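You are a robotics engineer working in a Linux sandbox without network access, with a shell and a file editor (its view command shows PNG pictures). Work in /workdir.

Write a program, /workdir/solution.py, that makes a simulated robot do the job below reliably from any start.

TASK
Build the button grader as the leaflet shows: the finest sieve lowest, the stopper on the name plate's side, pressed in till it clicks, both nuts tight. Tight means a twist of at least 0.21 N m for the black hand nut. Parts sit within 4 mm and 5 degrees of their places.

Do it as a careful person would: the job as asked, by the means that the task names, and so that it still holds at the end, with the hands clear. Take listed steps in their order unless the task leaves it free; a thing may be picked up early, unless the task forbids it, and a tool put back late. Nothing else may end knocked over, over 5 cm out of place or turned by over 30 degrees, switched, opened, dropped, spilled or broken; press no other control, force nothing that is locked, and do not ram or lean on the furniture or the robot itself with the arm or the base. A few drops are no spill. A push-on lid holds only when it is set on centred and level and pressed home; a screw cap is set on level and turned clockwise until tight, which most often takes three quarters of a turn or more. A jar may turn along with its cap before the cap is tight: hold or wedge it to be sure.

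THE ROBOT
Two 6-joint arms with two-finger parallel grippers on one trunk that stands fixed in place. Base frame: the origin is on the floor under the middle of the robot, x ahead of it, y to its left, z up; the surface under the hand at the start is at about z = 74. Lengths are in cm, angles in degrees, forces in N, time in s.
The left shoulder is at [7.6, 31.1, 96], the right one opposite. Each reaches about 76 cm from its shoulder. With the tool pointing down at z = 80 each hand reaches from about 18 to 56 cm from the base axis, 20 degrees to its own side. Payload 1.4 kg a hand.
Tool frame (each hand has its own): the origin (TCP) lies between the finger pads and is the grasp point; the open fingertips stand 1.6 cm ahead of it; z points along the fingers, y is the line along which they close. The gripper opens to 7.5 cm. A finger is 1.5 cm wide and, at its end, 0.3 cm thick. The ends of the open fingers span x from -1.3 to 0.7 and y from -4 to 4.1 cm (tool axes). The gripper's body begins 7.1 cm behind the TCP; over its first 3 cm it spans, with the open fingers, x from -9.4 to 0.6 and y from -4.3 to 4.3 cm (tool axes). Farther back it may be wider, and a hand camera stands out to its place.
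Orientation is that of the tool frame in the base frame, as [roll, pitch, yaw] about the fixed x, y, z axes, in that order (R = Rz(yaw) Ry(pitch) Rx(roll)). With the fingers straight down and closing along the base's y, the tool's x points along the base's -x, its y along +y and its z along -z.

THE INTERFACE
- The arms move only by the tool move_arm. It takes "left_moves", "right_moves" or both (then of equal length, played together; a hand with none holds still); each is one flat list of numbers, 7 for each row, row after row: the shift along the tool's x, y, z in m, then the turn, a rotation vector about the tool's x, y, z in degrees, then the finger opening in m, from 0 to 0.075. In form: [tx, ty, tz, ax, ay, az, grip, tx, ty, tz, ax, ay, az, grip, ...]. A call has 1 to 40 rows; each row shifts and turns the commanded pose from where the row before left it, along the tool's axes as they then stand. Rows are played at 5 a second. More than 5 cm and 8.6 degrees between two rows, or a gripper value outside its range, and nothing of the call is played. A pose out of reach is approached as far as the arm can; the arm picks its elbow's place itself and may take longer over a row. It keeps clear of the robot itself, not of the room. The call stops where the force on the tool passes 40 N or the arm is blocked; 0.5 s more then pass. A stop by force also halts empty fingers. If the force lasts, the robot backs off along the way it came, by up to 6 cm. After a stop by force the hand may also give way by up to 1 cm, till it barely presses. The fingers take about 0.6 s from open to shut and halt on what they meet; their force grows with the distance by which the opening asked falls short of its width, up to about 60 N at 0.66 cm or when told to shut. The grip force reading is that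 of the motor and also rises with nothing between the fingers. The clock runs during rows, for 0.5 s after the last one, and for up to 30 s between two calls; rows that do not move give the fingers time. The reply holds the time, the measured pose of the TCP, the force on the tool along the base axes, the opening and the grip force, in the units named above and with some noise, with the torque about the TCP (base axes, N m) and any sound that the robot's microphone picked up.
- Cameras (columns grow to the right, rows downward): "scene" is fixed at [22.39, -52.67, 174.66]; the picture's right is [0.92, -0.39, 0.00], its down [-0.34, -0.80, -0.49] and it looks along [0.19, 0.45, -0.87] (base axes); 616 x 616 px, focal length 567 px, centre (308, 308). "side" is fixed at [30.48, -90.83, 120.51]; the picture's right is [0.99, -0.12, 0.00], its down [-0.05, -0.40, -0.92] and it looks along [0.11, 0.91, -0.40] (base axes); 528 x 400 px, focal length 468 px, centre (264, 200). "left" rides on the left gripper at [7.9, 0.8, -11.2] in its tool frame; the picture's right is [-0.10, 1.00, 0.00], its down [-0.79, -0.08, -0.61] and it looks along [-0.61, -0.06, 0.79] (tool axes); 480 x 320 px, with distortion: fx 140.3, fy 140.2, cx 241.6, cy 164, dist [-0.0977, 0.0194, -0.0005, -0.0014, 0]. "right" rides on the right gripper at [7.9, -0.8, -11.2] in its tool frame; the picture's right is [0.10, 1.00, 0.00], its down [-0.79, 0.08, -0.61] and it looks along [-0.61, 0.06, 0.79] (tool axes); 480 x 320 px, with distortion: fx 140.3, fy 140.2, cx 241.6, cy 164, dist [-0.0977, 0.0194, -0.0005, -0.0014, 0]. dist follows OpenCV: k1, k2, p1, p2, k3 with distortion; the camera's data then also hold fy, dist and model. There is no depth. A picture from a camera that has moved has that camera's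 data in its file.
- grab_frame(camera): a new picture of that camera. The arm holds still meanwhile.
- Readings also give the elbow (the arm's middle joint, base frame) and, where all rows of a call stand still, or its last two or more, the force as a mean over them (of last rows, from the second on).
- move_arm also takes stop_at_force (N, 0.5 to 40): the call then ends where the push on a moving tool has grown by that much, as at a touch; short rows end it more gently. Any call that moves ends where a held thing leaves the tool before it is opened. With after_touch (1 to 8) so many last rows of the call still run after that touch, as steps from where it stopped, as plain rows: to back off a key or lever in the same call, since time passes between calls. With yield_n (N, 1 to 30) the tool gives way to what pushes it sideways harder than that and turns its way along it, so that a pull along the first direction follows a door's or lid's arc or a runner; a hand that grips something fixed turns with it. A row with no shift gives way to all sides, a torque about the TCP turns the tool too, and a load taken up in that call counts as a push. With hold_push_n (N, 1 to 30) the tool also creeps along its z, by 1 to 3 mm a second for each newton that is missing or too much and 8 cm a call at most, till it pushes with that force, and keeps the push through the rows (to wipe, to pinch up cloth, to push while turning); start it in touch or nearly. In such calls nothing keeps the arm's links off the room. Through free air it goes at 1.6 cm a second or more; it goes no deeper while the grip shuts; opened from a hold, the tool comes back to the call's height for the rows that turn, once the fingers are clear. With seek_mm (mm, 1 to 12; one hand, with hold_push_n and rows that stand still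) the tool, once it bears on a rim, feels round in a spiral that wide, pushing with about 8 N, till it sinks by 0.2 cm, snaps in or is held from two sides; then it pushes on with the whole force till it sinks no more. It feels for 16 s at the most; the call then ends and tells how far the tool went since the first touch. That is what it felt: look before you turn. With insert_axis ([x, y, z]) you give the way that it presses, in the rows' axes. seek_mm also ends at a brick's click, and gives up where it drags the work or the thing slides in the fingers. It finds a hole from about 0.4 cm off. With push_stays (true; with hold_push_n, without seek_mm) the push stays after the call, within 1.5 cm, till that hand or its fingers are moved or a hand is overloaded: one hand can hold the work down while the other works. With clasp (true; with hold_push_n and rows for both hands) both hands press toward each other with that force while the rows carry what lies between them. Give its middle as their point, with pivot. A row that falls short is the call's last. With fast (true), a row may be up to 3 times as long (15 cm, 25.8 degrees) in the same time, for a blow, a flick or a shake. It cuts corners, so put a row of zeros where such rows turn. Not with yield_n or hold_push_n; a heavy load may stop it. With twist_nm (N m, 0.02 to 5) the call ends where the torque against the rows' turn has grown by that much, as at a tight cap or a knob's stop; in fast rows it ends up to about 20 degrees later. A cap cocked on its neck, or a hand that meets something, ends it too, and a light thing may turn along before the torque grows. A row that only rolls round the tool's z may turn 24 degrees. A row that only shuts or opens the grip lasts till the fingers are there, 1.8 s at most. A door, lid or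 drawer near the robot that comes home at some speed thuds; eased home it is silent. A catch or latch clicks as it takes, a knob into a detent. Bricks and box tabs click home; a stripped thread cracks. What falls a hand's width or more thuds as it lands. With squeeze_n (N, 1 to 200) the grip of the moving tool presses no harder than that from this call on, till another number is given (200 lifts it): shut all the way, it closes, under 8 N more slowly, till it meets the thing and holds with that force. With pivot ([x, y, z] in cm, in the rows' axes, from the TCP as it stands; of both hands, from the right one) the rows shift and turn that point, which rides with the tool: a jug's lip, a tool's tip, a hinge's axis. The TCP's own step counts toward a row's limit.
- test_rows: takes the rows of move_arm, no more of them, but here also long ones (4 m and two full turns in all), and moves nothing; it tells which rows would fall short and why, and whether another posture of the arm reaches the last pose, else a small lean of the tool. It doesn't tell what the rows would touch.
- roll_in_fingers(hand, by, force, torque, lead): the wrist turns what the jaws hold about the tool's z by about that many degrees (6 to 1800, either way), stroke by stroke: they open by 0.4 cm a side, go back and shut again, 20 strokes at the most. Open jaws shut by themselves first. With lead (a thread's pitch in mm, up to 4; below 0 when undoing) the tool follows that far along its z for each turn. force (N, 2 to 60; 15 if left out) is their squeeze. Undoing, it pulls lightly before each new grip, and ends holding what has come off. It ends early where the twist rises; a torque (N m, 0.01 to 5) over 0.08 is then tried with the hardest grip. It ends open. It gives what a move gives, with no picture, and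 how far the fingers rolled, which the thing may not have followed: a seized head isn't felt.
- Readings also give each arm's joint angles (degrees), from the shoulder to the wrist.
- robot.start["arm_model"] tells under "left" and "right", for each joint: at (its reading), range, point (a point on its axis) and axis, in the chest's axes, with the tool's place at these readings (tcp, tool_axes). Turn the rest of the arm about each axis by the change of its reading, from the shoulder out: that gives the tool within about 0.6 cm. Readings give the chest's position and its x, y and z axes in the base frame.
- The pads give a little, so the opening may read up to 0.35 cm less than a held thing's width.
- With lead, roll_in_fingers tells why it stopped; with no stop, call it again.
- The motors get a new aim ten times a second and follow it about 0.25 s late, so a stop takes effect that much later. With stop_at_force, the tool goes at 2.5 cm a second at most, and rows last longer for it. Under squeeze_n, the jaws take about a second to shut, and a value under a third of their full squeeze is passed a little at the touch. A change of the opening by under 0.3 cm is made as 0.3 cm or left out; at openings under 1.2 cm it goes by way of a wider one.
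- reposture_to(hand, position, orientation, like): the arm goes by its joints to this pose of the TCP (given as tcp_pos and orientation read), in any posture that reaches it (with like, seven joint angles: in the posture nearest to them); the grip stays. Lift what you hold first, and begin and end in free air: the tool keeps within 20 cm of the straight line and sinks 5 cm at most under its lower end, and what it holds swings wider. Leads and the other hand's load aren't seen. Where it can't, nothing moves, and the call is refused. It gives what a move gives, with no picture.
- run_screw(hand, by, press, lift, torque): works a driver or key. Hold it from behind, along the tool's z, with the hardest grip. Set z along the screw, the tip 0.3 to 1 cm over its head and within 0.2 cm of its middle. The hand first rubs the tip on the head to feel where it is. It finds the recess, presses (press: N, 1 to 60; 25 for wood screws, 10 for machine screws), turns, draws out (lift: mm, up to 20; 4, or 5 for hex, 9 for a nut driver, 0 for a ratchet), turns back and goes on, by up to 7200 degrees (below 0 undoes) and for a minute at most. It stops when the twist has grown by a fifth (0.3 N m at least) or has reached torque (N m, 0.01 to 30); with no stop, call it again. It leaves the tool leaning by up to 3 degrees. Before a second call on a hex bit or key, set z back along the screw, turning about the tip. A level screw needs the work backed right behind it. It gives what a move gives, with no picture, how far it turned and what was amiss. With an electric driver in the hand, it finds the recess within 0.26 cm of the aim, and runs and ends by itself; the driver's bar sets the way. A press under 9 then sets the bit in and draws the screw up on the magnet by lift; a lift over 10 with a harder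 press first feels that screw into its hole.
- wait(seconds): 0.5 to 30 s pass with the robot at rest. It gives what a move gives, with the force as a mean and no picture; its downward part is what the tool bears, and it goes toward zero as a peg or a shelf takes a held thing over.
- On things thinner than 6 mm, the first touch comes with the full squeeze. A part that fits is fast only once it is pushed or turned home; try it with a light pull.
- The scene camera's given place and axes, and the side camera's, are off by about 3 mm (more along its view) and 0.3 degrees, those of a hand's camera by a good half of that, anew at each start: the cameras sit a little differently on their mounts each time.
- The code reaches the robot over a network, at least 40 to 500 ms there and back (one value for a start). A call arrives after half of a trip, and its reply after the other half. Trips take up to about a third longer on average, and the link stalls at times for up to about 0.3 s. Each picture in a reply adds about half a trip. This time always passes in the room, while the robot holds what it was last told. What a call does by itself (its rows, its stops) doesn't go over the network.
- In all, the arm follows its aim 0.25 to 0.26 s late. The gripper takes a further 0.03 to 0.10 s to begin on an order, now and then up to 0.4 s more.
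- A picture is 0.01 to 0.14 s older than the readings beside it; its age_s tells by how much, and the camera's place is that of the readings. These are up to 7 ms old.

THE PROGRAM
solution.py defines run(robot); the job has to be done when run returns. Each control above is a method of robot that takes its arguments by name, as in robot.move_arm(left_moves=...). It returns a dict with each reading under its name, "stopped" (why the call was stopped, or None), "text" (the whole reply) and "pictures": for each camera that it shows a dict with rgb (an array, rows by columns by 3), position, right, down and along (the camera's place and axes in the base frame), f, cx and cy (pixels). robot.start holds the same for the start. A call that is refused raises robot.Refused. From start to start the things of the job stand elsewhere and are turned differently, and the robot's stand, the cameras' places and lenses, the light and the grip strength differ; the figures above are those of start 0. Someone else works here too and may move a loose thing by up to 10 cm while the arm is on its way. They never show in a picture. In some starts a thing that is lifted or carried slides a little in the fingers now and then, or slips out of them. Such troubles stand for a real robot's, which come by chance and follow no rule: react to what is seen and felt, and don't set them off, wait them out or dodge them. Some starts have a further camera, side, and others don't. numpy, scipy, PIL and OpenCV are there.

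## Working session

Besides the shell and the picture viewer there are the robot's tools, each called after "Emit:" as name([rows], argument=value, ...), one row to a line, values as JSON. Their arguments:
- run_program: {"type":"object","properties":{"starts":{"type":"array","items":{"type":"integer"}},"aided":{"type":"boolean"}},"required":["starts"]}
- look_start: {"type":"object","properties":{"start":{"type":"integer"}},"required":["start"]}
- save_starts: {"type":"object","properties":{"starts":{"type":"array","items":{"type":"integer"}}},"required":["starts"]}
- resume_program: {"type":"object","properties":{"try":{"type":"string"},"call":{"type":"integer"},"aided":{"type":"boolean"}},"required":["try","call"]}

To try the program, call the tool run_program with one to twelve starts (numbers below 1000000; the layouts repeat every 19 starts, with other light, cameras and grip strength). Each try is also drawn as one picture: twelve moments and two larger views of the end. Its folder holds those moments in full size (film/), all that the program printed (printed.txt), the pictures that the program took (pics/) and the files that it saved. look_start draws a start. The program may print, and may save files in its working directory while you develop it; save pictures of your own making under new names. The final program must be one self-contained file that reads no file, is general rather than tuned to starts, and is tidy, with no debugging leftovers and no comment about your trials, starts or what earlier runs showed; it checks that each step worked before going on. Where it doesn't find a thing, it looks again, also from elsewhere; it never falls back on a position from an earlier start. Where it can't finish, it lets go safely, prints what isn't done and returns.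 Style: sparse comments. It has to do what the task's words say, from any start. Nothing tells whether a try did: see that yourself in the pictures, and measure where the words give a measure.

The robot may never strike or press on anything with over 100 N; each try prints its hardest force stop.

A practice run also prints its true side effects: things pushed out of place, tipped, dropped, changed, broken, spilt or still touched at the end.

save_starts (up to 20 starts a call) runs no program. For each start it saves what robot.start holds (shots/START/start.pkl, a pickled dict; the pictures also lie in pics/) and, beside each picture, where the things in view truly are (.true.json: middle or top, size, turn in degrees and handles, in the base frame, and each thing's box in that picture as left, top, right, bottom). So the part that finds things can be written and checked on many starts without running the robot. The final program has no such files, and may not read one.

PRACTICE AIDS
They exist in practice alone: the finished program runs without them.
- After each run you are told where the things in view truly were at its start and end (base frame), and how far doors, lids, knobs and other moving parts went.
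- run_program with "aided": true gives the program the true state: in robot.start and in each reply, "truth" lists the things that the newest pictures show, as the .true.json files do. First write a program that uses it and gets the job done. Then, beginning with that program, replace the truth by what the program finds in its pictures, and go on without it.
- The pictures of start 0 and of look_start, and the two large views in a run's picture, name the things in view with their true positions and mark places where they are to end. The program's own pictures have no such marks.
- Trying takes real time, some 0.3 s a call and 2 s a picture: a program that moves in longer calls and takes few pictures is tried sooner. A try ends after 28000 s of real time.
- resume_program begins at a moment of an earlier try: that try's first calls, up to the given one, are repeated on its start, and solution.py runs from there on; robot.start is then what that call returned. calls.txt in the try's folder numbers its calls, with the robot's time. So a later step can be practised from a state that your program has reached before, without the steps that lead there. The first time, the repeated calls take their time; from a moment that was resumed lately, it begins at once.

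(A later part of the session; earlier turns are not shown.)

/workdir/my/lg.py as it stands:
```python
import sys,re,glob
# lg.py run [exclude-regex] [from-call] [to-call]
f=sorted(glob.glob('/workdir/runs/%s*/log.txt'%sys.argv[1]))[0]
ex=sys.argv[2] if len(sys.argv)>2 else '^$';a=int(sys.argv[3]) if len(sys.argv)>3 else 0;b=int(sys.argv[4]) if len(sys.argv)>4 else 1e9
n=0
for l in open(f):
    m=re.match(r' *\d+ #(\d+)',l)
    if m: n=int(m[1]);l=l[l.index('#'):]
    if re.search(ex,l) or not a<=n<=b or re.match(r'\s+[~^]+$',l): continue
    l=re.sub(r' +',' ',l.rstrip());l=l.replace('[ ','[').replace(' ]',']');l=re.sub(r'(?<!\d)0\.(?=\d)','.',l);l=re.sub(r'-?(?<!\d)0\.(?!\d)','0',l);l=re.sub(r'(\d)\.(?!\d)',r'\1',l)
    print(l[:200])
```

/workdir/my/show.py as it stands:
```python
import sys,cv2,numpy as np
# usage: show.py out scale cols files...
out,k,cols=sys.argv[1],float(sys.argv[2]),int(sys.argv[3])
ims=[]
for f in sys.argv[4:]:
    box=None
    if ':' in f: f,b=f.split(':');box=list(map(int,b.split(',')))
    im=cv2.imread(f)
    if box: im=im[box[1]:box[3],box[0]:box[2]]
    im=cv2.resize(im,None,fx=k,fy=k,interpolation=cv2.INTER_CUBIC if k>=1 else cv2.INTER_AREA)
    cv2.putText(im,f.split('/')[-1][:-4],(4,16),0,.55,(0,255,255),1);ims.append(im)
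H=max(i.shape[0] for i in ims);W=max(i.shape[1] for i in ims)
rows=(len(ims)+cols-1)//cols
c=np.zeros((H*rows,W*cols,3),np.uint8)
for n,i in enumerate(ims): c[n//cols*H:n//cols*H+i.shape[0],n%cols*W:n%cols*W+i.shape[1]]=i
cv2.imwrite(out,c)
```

```bash
cd /workdir; python3 my/lg.py 032_start5 'stack|reach|STATE' 440 500; echo; python3 my/lg.py 032_start6 'stack|reach|STATE' 340 385; echo; python3 my/lg.py 032_start12 'reach|STATE' 315 392 | cut -c1-170
```

```text
#441 sight black [530 429] rel [-.15 .07 15.79 -.11 -.14 .24] TRUE [-.1 -.01 15.8] 90.0 0
#441 == lid
#441 pulls [[1.0, -7.0, -4.0], [-1.0, -8.0, .0], [-1.0, -4.0, -7.0]] [53.2 7.81 -94.28] [42.51 -4.23 -76.16] [27.74 1.5]
#441 pulled False wanted [48.97 3.3 -111.43] got [53.2 7.8 -94.3]
#441 pulls [[-1.0, -7.0, -4.0], [1.0, -7.0, -4.0], [-1.0, -7.0, -4.0]] [53.2 7.81 -94.28] [42.19 -3.39 -74.94] [27.74 1.54]
#441 pulled False wanted [49.51 3.99 -74.02] got [53.2 7.8 -94.3]
#441 pulls [[1.0, -8.0, .0], [-1.0, -7.0, -4.0]] [53.2 7.81 -94.28] [43.85 2.22 -102.21] [27.74 2.1]
#441 pulled False wanted [48.65 7.04 -116.42] got [53.2 7.8 -94.3]
#441 pulls [[1.0, -4.0, -7.0], [1.0, -8.0, .0], [-1.0, -8.0, .0]] [53.2 7.81 -94.28] [40.64 -1.95 -103.8] [27.74 1.68]
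#441 pulled False wanted [50.58 .7 -102.91] got [53.2 7.8 -94.3]
#441 pulls [[1.0, -3.0, 2.0], [1.0, -8.0, .0], [-1.0, -7.0, -4.0]] [53.2 7.81 -94.28] [41.03 3.37 -115.09] [27.74 1.81]
#441 pulled False wanted [51.42 9.56 -104.87] got [53.2 7.8 -94.3]
#441 pulls [[1.0, -3.0, -2.0], [1.0, -7.0, -4.0], [-1.0, -7.0, -4.0], [-1.0, -7.0, -4.0]] [53.2 7.81 -94.28] [37.48 -8.4 -86.7] [27.74 1.29]
#441 pulled False wanted [51.17 5.61 -103.3] got [53.2 7.8 -94.3]
#441 pulls [[-1.0, -3.0, -2.0], [1.0, -7.0, -4.0], [-1.0, -8.0, .0], [-1.0, -4.0, -7.0]] [53.2 7.81 -94.28] [41.53 -4.91 -65.17] [27.74 1.33]
#441 pulled False wanted [51.31 5.79 -84.47] got [53.2 7.8 -94.3]
#441 pulls [[-1.0, -8.0, .0], [1.0, -7.0, -4.0], [1.0, -7.0, -4.0]] [53.2 7.81 -94.28] [41.06 .22 -110.45] [27.74 1.76]
#441 pulled False wanted [48.81 8.07 -71.64] got [53.2 7.8 -94.3]
#441 pulls [[1.0, -4.0, .0], [1.0, -7.0, -4.0], [-1.0, -7.0, -4.0]] [53.2 7.81 -94.28] [41.16 -2.15 -106.82] [27.74 1.88]
#441 pulled False wanted [50.99 7.54 -105.55] got [53.2 7.8 -94.3]
#441 pulls [[1.0, -7.0, 4.0], [1.0, -3.0, -2.0], [-1.0, -7.0, -4.0]] [53.2 7.81 -94.28] [41.84 3.71 -109.71] [27.74 1.88]
#441 pulled False wanted [49.65 11.07 -115.91] got [53.2 7.8 -94.3]
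#441 pulls [[1.0, -2.0, 3.0], [1.0, -7.0, -4.0], [-1.0, -7.0, -4.0]] [53.2 7.81 -94.28] [42.92 1.6 -102.4] [27.74 1.9]
#441 pulled False wanted [52.29 11.14 -101.11] got [53.2 7.8 -94.3]
#441 pulls [[1.0, -2.0, -3.0], [1.0, -8.0, .0], [-1.0, -8.0, .0]] [53.2 7.81 -94.28] [42.33 1.96 -99.68] [27.74 1.92]
#441 pulled False wanted [51.94 4.26 -98.91] got [53.2 7.8 -94.3]
#441 pulls [[-1.0, -4.0, -7.0], [-1.0, -7.0, -4.0], [1.0, -8.0, .0], [1.0, -7.0, -4.0]] [53.2 7.81 -94.28] [38.84 -4.97 -101.92] [27.74 1.28]
#441 pulled False wanted [51.01 .88 -82.99] got [53.2 7.8 -94.3]
#441 pulls [[-1.0, -4.0, .0], [-1.0, -7.0, -4.0], [1.0, -7.0, -4.0], [-1.0, -4.0, -7.0]] [53.2 7.81 -94.28] [42.29 -4.41 -68.05] [27.74 1.4]
#441 pulled False wanted [51.03 7.81 -82.88] got [53.2 7.8 -94.3]
#441 pulls [[-1.0, -2.0, -3.0], [1.0, -8.0, .0], [-1.0, -7.0, -4.0], [-1.0, -7.0, -4.0]] [53.2 7.81 -94.28] [39.4 -4.73 -75.64] [27.74 1.43]
#441 pulled False wanted [52.05 4.31 -88.98] got [53.2 7.8 -94.3]
#441 pulls [[-1.0, -7.0, 4.0], [1.0, -7.0, -4.0], [1.0, -7.0, -4.0]] [53.2 7.81 -94.28] [41.37 3.79 -112.82] [27.74 1.85]
#441 pulled False wanted [49.31 11.96 -75.25] got [53.2 7.8 -94.3]
#441 pulls [[-1.0, -.0, -4.0], [1.0, -8.0, .0], [-1.0, -7.0, -4.0], [-1.0, -7.0, -4.0]] [53.2 7.81 -94.28] [39.58 -6.17 -85.14] [27.74 1.45]
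#441 pulled False wanted [53.06 3.82 -95.2] got [53.2 7.8 -94.3]
#441 pulls [[1.0, -.0, -4.0], [1.0, -7.0, -4.0], [-1.0, -8.0, .0], [-1.0, -7.0, -4.0]] [53.2 7.81 -94.28] [40.75 -4.89 -67.45] [27.74 1.34]
#444 sight base [301 202] rel [53.2 7.9 -94.2] [53.4 9.1 -94]
#450 width 1.4
#467 sight base [737 506] rel [53.1 4.6 -95.8] [53.4 9.1 -94]
#467 pulled True wanted [53.08 3.81 -93.49] got [53.1 4.6 -95.8]
#467 pulls [[1.0, -4.0, .0], [-1.0, -7.0, -4.0], [-1.0, -7.0, -4.0]] [53.12 4.64 -95.76] [43.07 -3.7 -68.73] [26.76 1.61]
#469 sight base [296 45] rel [53.1 4.6 -95.8] [53.3 6 -95]
#469 TROUBLE the base is not where it was
#469 recover
#470 == lid
#470 pulls [[1.0, -4.0, .0], [-1.0, -7.0, -4.0], [-1.0, -7.0, -4.0]] [53.12 4.64 -95.76] [43.07 -3.7 -68.73] [26.76 1.61]
#472 sight base [288 202] rel [53.2 4.7 -95.4] [53.3 6 -95]
#481 width 1.4
#498 sight base [607 401] rel [50.7 4 -108] [53.3 6 -95]
#498 pulled True wanted [50.89 4.33 -106.99] got [50.7 4 -108]
#498 pulls [[-1.0, -7.0, -4.0], [-1.0, -7.0, -4.0]] [50.66 4.01 -107.96] [42.76 -4.15 -70.18] [13.43 1.46]
#498 pulled False wanted [46.38 -.54 -91.02] got [50.7 4 -108]
#498 pulls [[1.0, -7.0, -4.0], [-1.0, -7.0, -4.0], [-1.0, -4.0, .0]] [50.66 4.01 -107.96] [38.27 -6.2 -98.19] [13.43 1.22]
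#498 pulled False wanted [45.73 -.84 -121.54] got [50.7 4 -108]
#498 pulls [[1.0, -8.0, .0], [-1.0, -8.0, .0]] [50.66 4.01 -107.96] [40.25 .99 -108.99] [13.43 1.74]
#498 pulled False wanted [45.6 2.6 -128.39] got [50.7 4 -108]
#498 pulls [[-1.0, -3.0, -2.0], [-1.0, -7.0, -4.0], [-1.0, -3.0, -2.0]] [50.66 4.01 -107.96] [42.8 -4.07 -69.91] [13.43 1.48]
#498 pulled False wanted [48.44 1.67 -99.89] got [50.7 4 -108]
#498 pulls [[-1.0, -8.0, .0], [1.0, -8.0, .0]] [50.66 4.01 -107.96] [41.78 3.16 -108.22] [13.43 1.87]
#498 pulled False wanted [46.18 3.41 -85.58] got [50.7 4 -108]
#498 pulls [[1.0, -7.0, 4.0], [-1.0, -8.0, .0]] [50.66 4.01 -107.96] [41.48 4.73 -111.72] [13.43 1.92]
#498 pulled False wanted [46.96 6.4 -130.61] got [50.7 4 -108]
#498 pulls [[-1.0, 2.0, -3.0], [-1.0, -8.0, .0], [-1.0, -7.0, -4.0]] [50.66 4.01 -107.96] [42.85 -3.93 -75.32] [13.43 1.51]

#340 let_go
#343 sight lid [217 156] rel [-23.07 -2.76 .08 .12 .15 54.88] TRUE [-23.08 -2.92 -.25] 55.0 0
#343 pick lid [44.7 -7.3 94.2] left 9.8 (45, -90)
#345 sight lid [246 192] rel [-23.12 -2.74 .08 .08 .13 54.94] TRUE [-23.08 -2.92 -.25] 55.0 0
#347 sight lid [222 166] rel [-23.11 -2.75 .08 .01 .1 54.9] TRUE [-23.08 -2.92 -.25] 55.0 0
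#350 width 5.93
#351 sight lid [186 123] rel [-23.01 -2.67 .08 -.26 -.06 54.97] TRUE [-22.96 -2.77 -.15] 55.0 0
#352 STOPPED stopped in row 6 (left hand): the held thing left the tool; the commanded pose is now the measured one
#352 TEXT stopped in row 6 (left hand): the held thing left the tool; the commanded pose is now the measured one
#352 TROUBLE a move was stopped: stopped in row 6 (left hand): the held thing left the tool; the commanded pose is now the measured one
#352 recover
#354 == lid
#357 search []
#357 pulls [[-1.0, -7.0, -4.0], [1.0, -7.0, 4.0], [1.0, -8.0, .0], [-1.0, -.0, -4.0]] [60.81 9.49 39.33] [44.39 1.29 80.75] [42 2.93]
#357 detour lid .3
#357 pick lid [44.7 -6.9 -176.2] right .2 (10, 180, 0)
#360 sight lid [233 150] rel [-22.93 -2.42 .01 -.03 .15 144.67] TRUE [-22.91 -2.55 -.25] 55.0 0
#364 sight lid [227 143] rel [-22.93 -2.43 .01 -.03 .14 144.73] TRUE [-22.91 -2.55 -.25] 55.0 0
#371 width .0
#371 TROUBLE the lid was not gripped
#371 recover
#373 == lid
#376 search []
#376 pulls [[-1.0, -7.0, -4.0], [1.0, -7.0, 4.0], [1.0, -8.0, .0], [-1.0, -.0, -4.0]] [60.81 9.49 39.33] [44.39 1.29 80.75] [42.01 3.03]
#376 detour lid .5
#376 pick lid [44.7 -6.9 94.1] right .5 (20, 0, 0)
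#378 sight lid [233 185] rel [-22.88 -2.5 .1 .12 .12 54.81] TRUE [-22.77 -2.54 -.25] 55.0 0
#382 sight lid [237 182] rel [-22.88 -2.5 .1 .13 .15 54.75] TRUE [-22.77 -2.54 -.25] 55.0 0

#316 sight lid [210 158] rel [-44.7 9.62 .02 -.21 .07 21.72] TRUE [-44.34 10.19 -.25] 21.0 0
#319 width 2.15
#320 sight lid [174 121] rel [-44.6 9.63 .04 -.2 .04 21.79] TRUE [-44.34 10.19 -.15] 21.0 0
#321 STOPPED stopped in row 6 (left hand): the held thing left the tool; the commanded pose is now the measured one
#321 TEXT stopped in row 6 (left hand): the held thing left the tool; the commanded pose is now the measured one
#321 TROUBLE a move was stopped: stopped in row 6 (left hand): the held thing left the tool; the commanded pose is now the measured one
#321 recover
#323 == lid
#326 search []
#326 pulls [] [39.78 -14.77 -99.51] [39.78 -14.77 -99.51] [2.18 2.18]
#326 pick lid [56.9 27.8 -77.9] left 5.4 (35, 0, -1.5)
#328 sight lid [227 169] rel [-44.91 9.63 .02 -.14 .15 21.76] TRUE [-44.7 9.93 -.25] 21.0 0
#330 sight lid [212 160] rel [-44.91 9.62 .03 -.14 .16 21.82] TRUE [-44.7 9.93 -.25] 21.0 0
#334 width 2.15
#335 sight lid [172 120] rel [-44.87 9.66 .04 -.14 .12 21.87] TRUE [-44.72 10.03 -.15] 21.0 0
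#337 sight lid [172 120] rel [-44.82 9.75 3.95 -.6 .06 21.74] TRUE [-44.72 10.03 3.55] 21.0 1 hand [.12 -.01 -.07 -.12 -.12 -.08]
#337 nest
#341 sight lid [226 104] rel [-.49 .07 20.14 -.12 -.68 -.22] TRUE [-.61 0 19.95] .0 0 hand [.14 -.01 -.05 -.19 -.39 -.27]
#345 sight lid [240 126] rel [-.73 .25 19.67 2.57 2.41 .09] TRUE [-.72 .09 19.35] .0 4 hand [.17 -.01 -.01 -.26 -1.02 -.29]
#351 sight lid [239 124] rel [-.78 .3 19.67 2.47 2.48 -.15] TRUE [-.84 .17 19.35] .0 5 hand [.19 -.01 0 -.32 -1.33 -.34]
#358 sight lid [245 126] rel [-.67 .42 20.03 3.02 1.84 -.06] TRUE [-.75 .29 19.75] .0 5 hand [.2 -.01 .02 -.32 -1.51 -.32]
#362 sight lid [219 128] rel [-.14 .02 18.43 .02 -.23 .02] TRUE [-.3 -.05 18.15] .0 1 hand [.17 -.02 -.03 -.44 -.88 -.32]
#362 stack true [40 -14.5 -99] [-.1 0] [-.2 0] [-.2 0] [-.3 .1] [-.3 .1] [22.3 9.7] est [0 .1] [-.1 .1] [-.2 .1] [-.3 .1] [-.3 .1] [-.3 .1]
#367 sight lid [218 129] rel [-.15 -.05 18.5 -.01 -.17 -.12] TRUE [-.28 -.15 18.25] .0 1 hand [.18 -.02 -.03 -.44 -1.04 -.44]
#372 sight lid [220 133] rel [-.17 .06 18.58 .31 .18 -.14] TRUE [-.3 -.05 18.35] .0 1 hand [.2 -.02 -.02 -.45 -1.16 -.47]
#379 sight lid [226 135] rel [-.04 .24 18.89 .27 -.21 .13] TRUE [-.13 .18 18.65] .0 1 hand [.16 -.02 -.04 -.46 -.81 -.41]
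#379 stack true [40 -14.5 -99] [-.1 0] [-.1 0] [-.2 0] [-.2 0] [-.1 0] [22.3 9.7] est [-.2 .1] [-.2 .1] [-.3 .1] [-.2 .1] [-.1 .1] [-.1 .1]
#379 nested
#379 let_go
#383 sight lid [210 95] rel [-.07 .05 18.54 -.03 -1.54 .86] TRUE [-.18 -.13 18.05] .0 0
#383 TROUBLE the lid does not sit in its place
#383 recover
#384 == lid
#384 pulls [] [39.76 -14.82 -99.34] [39.76 -14.82 -99.34] [2.19 2.19]
#384 pick lid [39.8 -14.7 -98.5] right 1.1 (20, 180, 0)
#388 sight lid [237 186] rel [-.08 -.08 18.52 -.06 -1.46 .94] TRUE [-.27 -.24 18.05] 1.0 0
#392 sight lid [232 171] rel [-.07 -.08 18.51 -.1 -1.39 .94] TRUE [-.27 -.24 18.05] 1.0 0
```

```bash
cd /workdir; python3 my/lg.py 032_start7 'stack|reach|STATE|TEXT|STOPPED' 100 125| cut -c1-140; echo; python3 my/lg.py 030_start4 'stack|reach|STATE|TEXT|STOPPED' 165 180| cut -c1-140; echo; python3 my/lg.py 032_start1 'stack|reach|STATE|TEXT|STOPPED' 270 290 | cut -c1-140; grep -l "left the tool" runs/*/log.txt runs/*/printed.txt | tr '\n' ' '
```

```text
#104 width .72
#105 sight yellow [329 311] rel [-21.03 -12.61 -.05 -.06 -.14 96.93] TRUE [-20.99 -12.48 0] 7.0 0
#107 sight yellow [329 312] rel [-21.06 -12.45 3.89 .31 -.45 96.94] TRUE [-21 -12.38 3.9] 7.0 0 hand [-.06 .1 0 .02 .54 0]
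#107 nest
#108 TROUBLE a move was stopped: stopped in row 13 (left hand): the held thing left the tool; the commanded pose is now the measured one
#108 recover
#110 == yellow
#113 search ['yellow']
#116 search []
#116 pick yellow [43.4 25 57.8] left 2.1 (20, -1, 0)
#118 sight yellow [364 346] rel [-17.74 -12.11 -.04 -.04 -.2 62.89] TRUE [-17.72 -11.99 0] -27.0 0
#120 sight yellow [362 340] rel [-17.75 -12.11 -.04 -.06 -.17 62.91] TRUE [-17.72 -11.99 0] -27.0 0

#166 sight green [293 254] rel [43.04 14.11 4.29 .87 .39 -69.29] TRUE [42.86 14.36 4.3] 111.0 1 hand [-.03 .02 -.1 -.07 -.04 .21]
#166 nest
#167 TROUBLE a move was stopped: stopped in row 4 (right hand): the held thing left the tool; the commanded pose is now the measured one
#167 recover
#169 == green
#172 search ['green']
#176 search []
#176 pick green [62.6 -44.7 6.5] right 3.7 (30, 1, -1.5)
#179 sight green [358 313] rel [41.8 12.54 -.05 -.06 .15 -73.77] TRUE [41.61 12.82 0] 106.0 0

#273 width 5.94
#274 sight lid [235 156] rel [-6.81 -35.34 -.2 .19 .17 -158.36] TRUE [-6.96 -35.41 -.15] -159.0 0
#276 sight lid [234 159] rel [-6.78 -35.39 3.69 .08 -.29 -158.46] TRUE [-6.96 -35.41 3.65] -159.0 0 hand [.01 .07 -.11 .41 .13 -.06]
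#276 nest
#277 TROUBLE a move was stopped: stopped in row 27 (left hand): the held thing left the tool; the commanded pose is now the measured one
#277 recover
#279 == lid
#282 search ['lid']
#285 search []
#285 pulls [[1.0, -4.0, -7.0], [1.0, -.0, -8.0], [-1.0, -4.0, .0]] [44.85 10.36 176.98] [36.05 .57 223.74] [9.36 1.42]
#285 pulled False wanted [40.64 6.43 195.75] got [44.9 10.4 177]
#285 pulls [[1.0, -4.0, .0], [1.0, -4.0, -7.0], [1.0, -.0, -8.0]] [44.85 10.36 176.98] [35.28 1.52 216.91] [9.36 1.48]
#285 pulled False wanted [40.86 10.45 177.54] got [44.9 10.4 177]
#285 pulls [[1.0, -7.0, -4.0], [1.0, -2.0, -3.0], [1.0, -.0, -8.0]] [44.85 10.36 176.98] [34.27 1.01 217.16] [9.36 1.48]
#285 pulled False wanted [37.89 8.11 187.9] got [44.9 10.4 177]
#285 pulls [[1.0, -2.0, -3.0], [1.0, -7.0, -4.0], [1.0, -.0, -8.0]] [44.85 10.36 176.98] [34.42 .8 215.56] [9.36 1.48]
#285 pulled False wanted [42.84 8.47 186.79] got [44.9 10.4 177]
#285 pulls [[1.0, -.0, -8.0], [1.0, -.0, -8.0], [-1.0, -8.0, .0]] [44.85 10.36 176.98] [36.91 -.99 235.98] [9.36 1.34]
#285 pulled False wanted [44.51 5.95 199.58] got [44.9 10.4 177]
#285 pulls [[1.0, -8.0, .0], [1.0, -.0, -8.0], [1.0, -.0, -8.0]] [44.85 10.36 176.98] [34.95 .92 220.56] [9.36 1.43]
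#285 pulled False wanted [36.86 10.53 178.02] got [44.9 10.4 177]
#285 pulls [[1.0, -3.0, -2.0], [1.0, -2.0, -3.0], [1.0, -4.0, -7.0]] [44.85 10.36 176.98] [34.5 2.69 207.22] [9.36 1.61]
#285 pulled False wanted [41.4 9.3 182.82] got [44.9 10.4 177]
#285 pulls [[1.0, -.0, -4.0], [1.0, -.0, -8.0], [-1.0, -8.0, .0]] [44.85 10.36 176.98] [37.02 1.81 223.09] [9.36 1.53]
#285 pulled False wanted [44.81 8.19 188.38] got [44.9 10.4 177]
#285 pulls [[1.0, 2.0, -3.0], [1.0, -4.0, -7.0], [-1.0, -8.0, .0]] [44.85 10.36 176.98] [35 2.66 213.81] [9.36 1.56]
#285 pulled False wanted [46.83 8.49 186.92] got [44.9 10.4 177]
#285 pulls [[1.0, -3.0, 2.0], [1.0, -4.0, -7.0], [1.0, -.0, -8.0]] [44.85 10.36 176.98] [36.19 3.01 213.18] [9.36 1.7]
#285 pulled False wanted [41.32 11.59 172.14] got [44.9 10.4 177]
#285 pulls [[1.0, -2.0, 3.0], [1.0, -4.0, -7.0], [1.0, -2.0, -3.0], [1.0, -.0, -8.0]] [44.85 10.36 176.98] [35.31 1.57 217.43] [9.36 1.48]
#285 pulled False wanted [42.69 12.37 167.82] got [44.9 10.4 177]
#285 pulls [[1.0, .0, 4.0], [1.0, -4.0, -7.0], [1.0, -4.0, -7.0], [1.0, -2.0, -3.0]] [44.85 10.36 176.98] [33.97 2.07 209.54] [9.36 1.54]
#285 pulled False wanted [44.63 12.56 165.67] got [44.9 10.4 177]
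#285 pulls [[1.0, -7.0, 4.0], [1.0, -.0, -8.0], [1.0, -.0, -8.0], [1.0, -2.0, -3.0]] [44.85 10.36 176.98] [34.44 .98 217.09] [9.36 1.44]
#285 pulled False wanted [37.76 12.92 167.95] got [44.9 10.4 177]
#285 pulls [[1.0, 3.0, -2.0], [1.0, -7.0, -4.0], [-1.0, -2.0, 3.0], [1.0, -4.0, -7.0]] [44.85 10.36 176.98] [34.84 3.28 214.95] [9.36 1.59]
#285 pulled False wanted [48.33 9.25 182.51] got [44.9 10.4 177]
#285 pulls [[1.0, 4.0, .0], [1.0, -7.0, -4.0], [1.0, -2.0, -3.0], [1.0, -4.0, -7.0]] [44.85 10.36 176.98] [34.82 1.11 210.2] [9.36 1.61]
#285 pulled False wanted [48.85 10.26 176.34] got [44.9 10.4 177]
#285 pulls [[1.0, 2.0, 3.0], [1.0, -4.0, -7.0], [1.0, -7.0, -4.0], [1.0, -.0, -8.0]] [44.85 10.36 176.98] [34.55 .81 215.78] [9.36 1.44]
#285 pulled False wanted [46.65 12.16 166.49] got [44.9 10.4 177]
#285 pulls [[1.0, -4.0, 7.0], [1.0, -.0, -8.0], [1.0, -4.0, -7.0], [1.0, -.0, -8.0]] [44.85 10.36 176.98] [35.26 .75 219.65] [9.36 1.43]
#285 pulled False wanted [40.39 14.54 159.53] got [44.9 10.4 177]
#285 pulls [[1.0, 3.0, 2.0], [1.0, -7.0, -4.0], [1.0, -2.0, -3.0], [1.0, -4.0, -7.0]] [44.85 10.36 176.98] [34.54 2.73 207.51] [9.36 1.6]
#285 pulled False wanted [48.22 11.31 170.37] got [44.9 10.4 177]
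#285 pulls [[1.0, .0, 8.0], [1.0, -4.0, -7.0], [1.0, -4.0, -7.0], [1.0, -.0, -8.0]] [44.85 10.36 176.98] [35.66 2.45 216.44] [9.36 1.53]
#285 pulled False wanted [44.16 14.88 154.74] got [44.9 10.4 177]
#285 pulls [[1.0, 4.0, 7.0], [1.0, -4.0, -7.0], [1.0, -4.0, -7.0], [1.0, -7.0, -4.0]] [44.85 10.36 176.98] [33.78 3.14 200.91] [9.36 1.75]
#285 pulled False wanted [48.2 13.93 155.52] got [44.9 10.4 177]
#285 pulls [] [44.85 10.36 176.98] [44.85 10.36 176.98] [9.36 9.36]
#285 pick lid [51.9 33 -41.9] left 3.3 (25, 90)
#287 sight lid [260 210] rel [-6 -23.04 -.13 .02 -.39 141.48] TRUE [-6.1 -23.05 -.25] 141.0 0
#289 sight lid [256 189] rel [-5.98 -23.11 -.13 .03 -.37 141.53] TRUE [-6.1 -23.05 -.25] 141.0 0
runs/013_start3/log.txt runs/015_start11/log.txt runs/030_start4/log.txt runs/032_start1/log.txt runs/032_start12/log.txt runs/032_start6/log.txt runs/032_start7/log.txt runs/013_start3/printed.txt runs/015_start11/printed.txt runs/030_start4/printed.txt runs/032_start1/printed.txt runs/032_start12/printed.txt runs/032_start6/printed.txt runs/032_start7/printed.txt 
```

```bash
cd /workdir; for r in 013_start3 015_start11; do ls runs/$r | grep -v '^o0' | tr '\n' ' '; python3 my/lg.py $r 'stack|reach|STATE|TEXT' | tail -12 | cut -c1-200; tail -5 runs/$r/printed.txt | cut -c1-1200; done
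```

```text
calls.txt film film.png log.txt pics printed.txt s15.pkl s17.pkl s19.pkl s21.pkl s23.pkl solution.py #394 23 [69 44.58] h .08 2.91 9.3 tq [.16 -.03 .18] lag [.38 1.06 -1.55 1.47 -.12 1.11] off [-.14 0 .13 -.09 -.58 -.51] TRUE [9.2 .1 24.5] 177.0 0
#403 24 [69 46.48] h -.00 2.91 12.7 tq [-.04 .04 .16] lag [.38 1.39 -1.95 1.35 -.8 1.29] off [.15 -.06 .01 -.37 .03 -.73] TRUE [9.2 .1 24.5] 175.0 0
#410 STOPPED stopped in row 13 (right hand): the held thing left the tool; the commanded pose is now the measured one
#410 Traceback (most recent call last):
 File "solution.py", line 1178, in run
 arc(90,0,False)
 File "solution.py", line 1172, in arc
 m.play({a:[a.angles(T(d)) for d in np.linspace(d0,d1,n+1)[1:]]},free,**o)
 File "solution.py", line 1023, in play
 raise Trouble(f"a move was stopped: {reply['stopped']}")
<run_path>.Trouble: a move was stopped: stopped in row 13 (right hand): the held thing left the tool; the commanded pose is now the measured one

    ~~~~~~^^^^^^^^^^^^^^^^^^^^^^^^^^^^^^^^^^^^^^^^^^^^^^^^^^^^^^^^^^^^^^^^^^^
  File "solution.py", line 1023, in play
    raise Trouble(f"a move was stopped: {reply['stopped']}")
<run_path>.Trouble: a move was stopped: stopped in row 13 (right hand): the held thing left the tool; the commanded pose is now the measured one

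calls.txt film film.png kp.npy log.txt pics printed.txt solution.py step0.pkl  File "solution.py", line 1296, in enter
 self.carry(arm, self.goal(thing.kind, seat), blocked + 1.0)
 File "solution.py", line 1240, in carry
 self.travel(arm, raised(G, height) @ inv(arm.held.T))
 File "solution.py", line 1080, in travel
 self.play({arm: arm.route(places, 1.0 if load is None else .7)})
 File "solution.py", line 1666, in g
 r=f(s,*a,**k)
 File "solution.py", line 1055, in play
 raise Trouble(f"a move was stopped: {reply['stopped']}")
<run_path>.Trouble: a move was stopped: stopped in row 11 (left hand): the held thing left the tool; the commanded pose is now the measured one

    r=f(s,*a,**k)
  File "solution.py", line 1055, in play
    raise Trouble(f"a move was stopped: {reply['stopped']}")
<run_path>.Trouble: a move was stopped: stopped in row 11 (left hand): the held thing left the tool; the commanded pose is now the measured one
```

```bash
cd /workdir; ls runs/015_start11/film runs/015_start11/pics | tr '\n' ' '; python3 my/show.py /tmp/a.png 1 2 $(ls runs/015_start11/film/* | tail -2)
```

```text
runs/015_start11/film: 00_0s.png 01_0s.png 02_15s.png 03_23s.png 04_35s.png 05_41s.png 06_54s.png 07_61s.png 08_89s.png 09_94s.png 10_106s.png 11_106s.png  runs/015_start11/pics: 000_left.json 000_left.png 000_right.json 000_right.png 000_scene.json 000_scene.png 000_side.json 000_side.png 001_scene.json 001_scene.png 006_left.json 006_left.png 009_left.json 009_left.png 011_left.json 011_left.png 014_left.json 014_left.png 017_left.json 017_left.png 019_left.json 019_left.png 023_right.json 023_right.png 026_right.json 026_right.png 028_right.json 028_right.png 031_right.json 031_right.png 034_right.json 034_right.png 036_right.json 036_right.png 039_scene.json 039_scene.png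 042_left.json 042_left.png 046_left.json 046_left.png 056_left.json 056_left.png 058_left.json 058_left.png 
```

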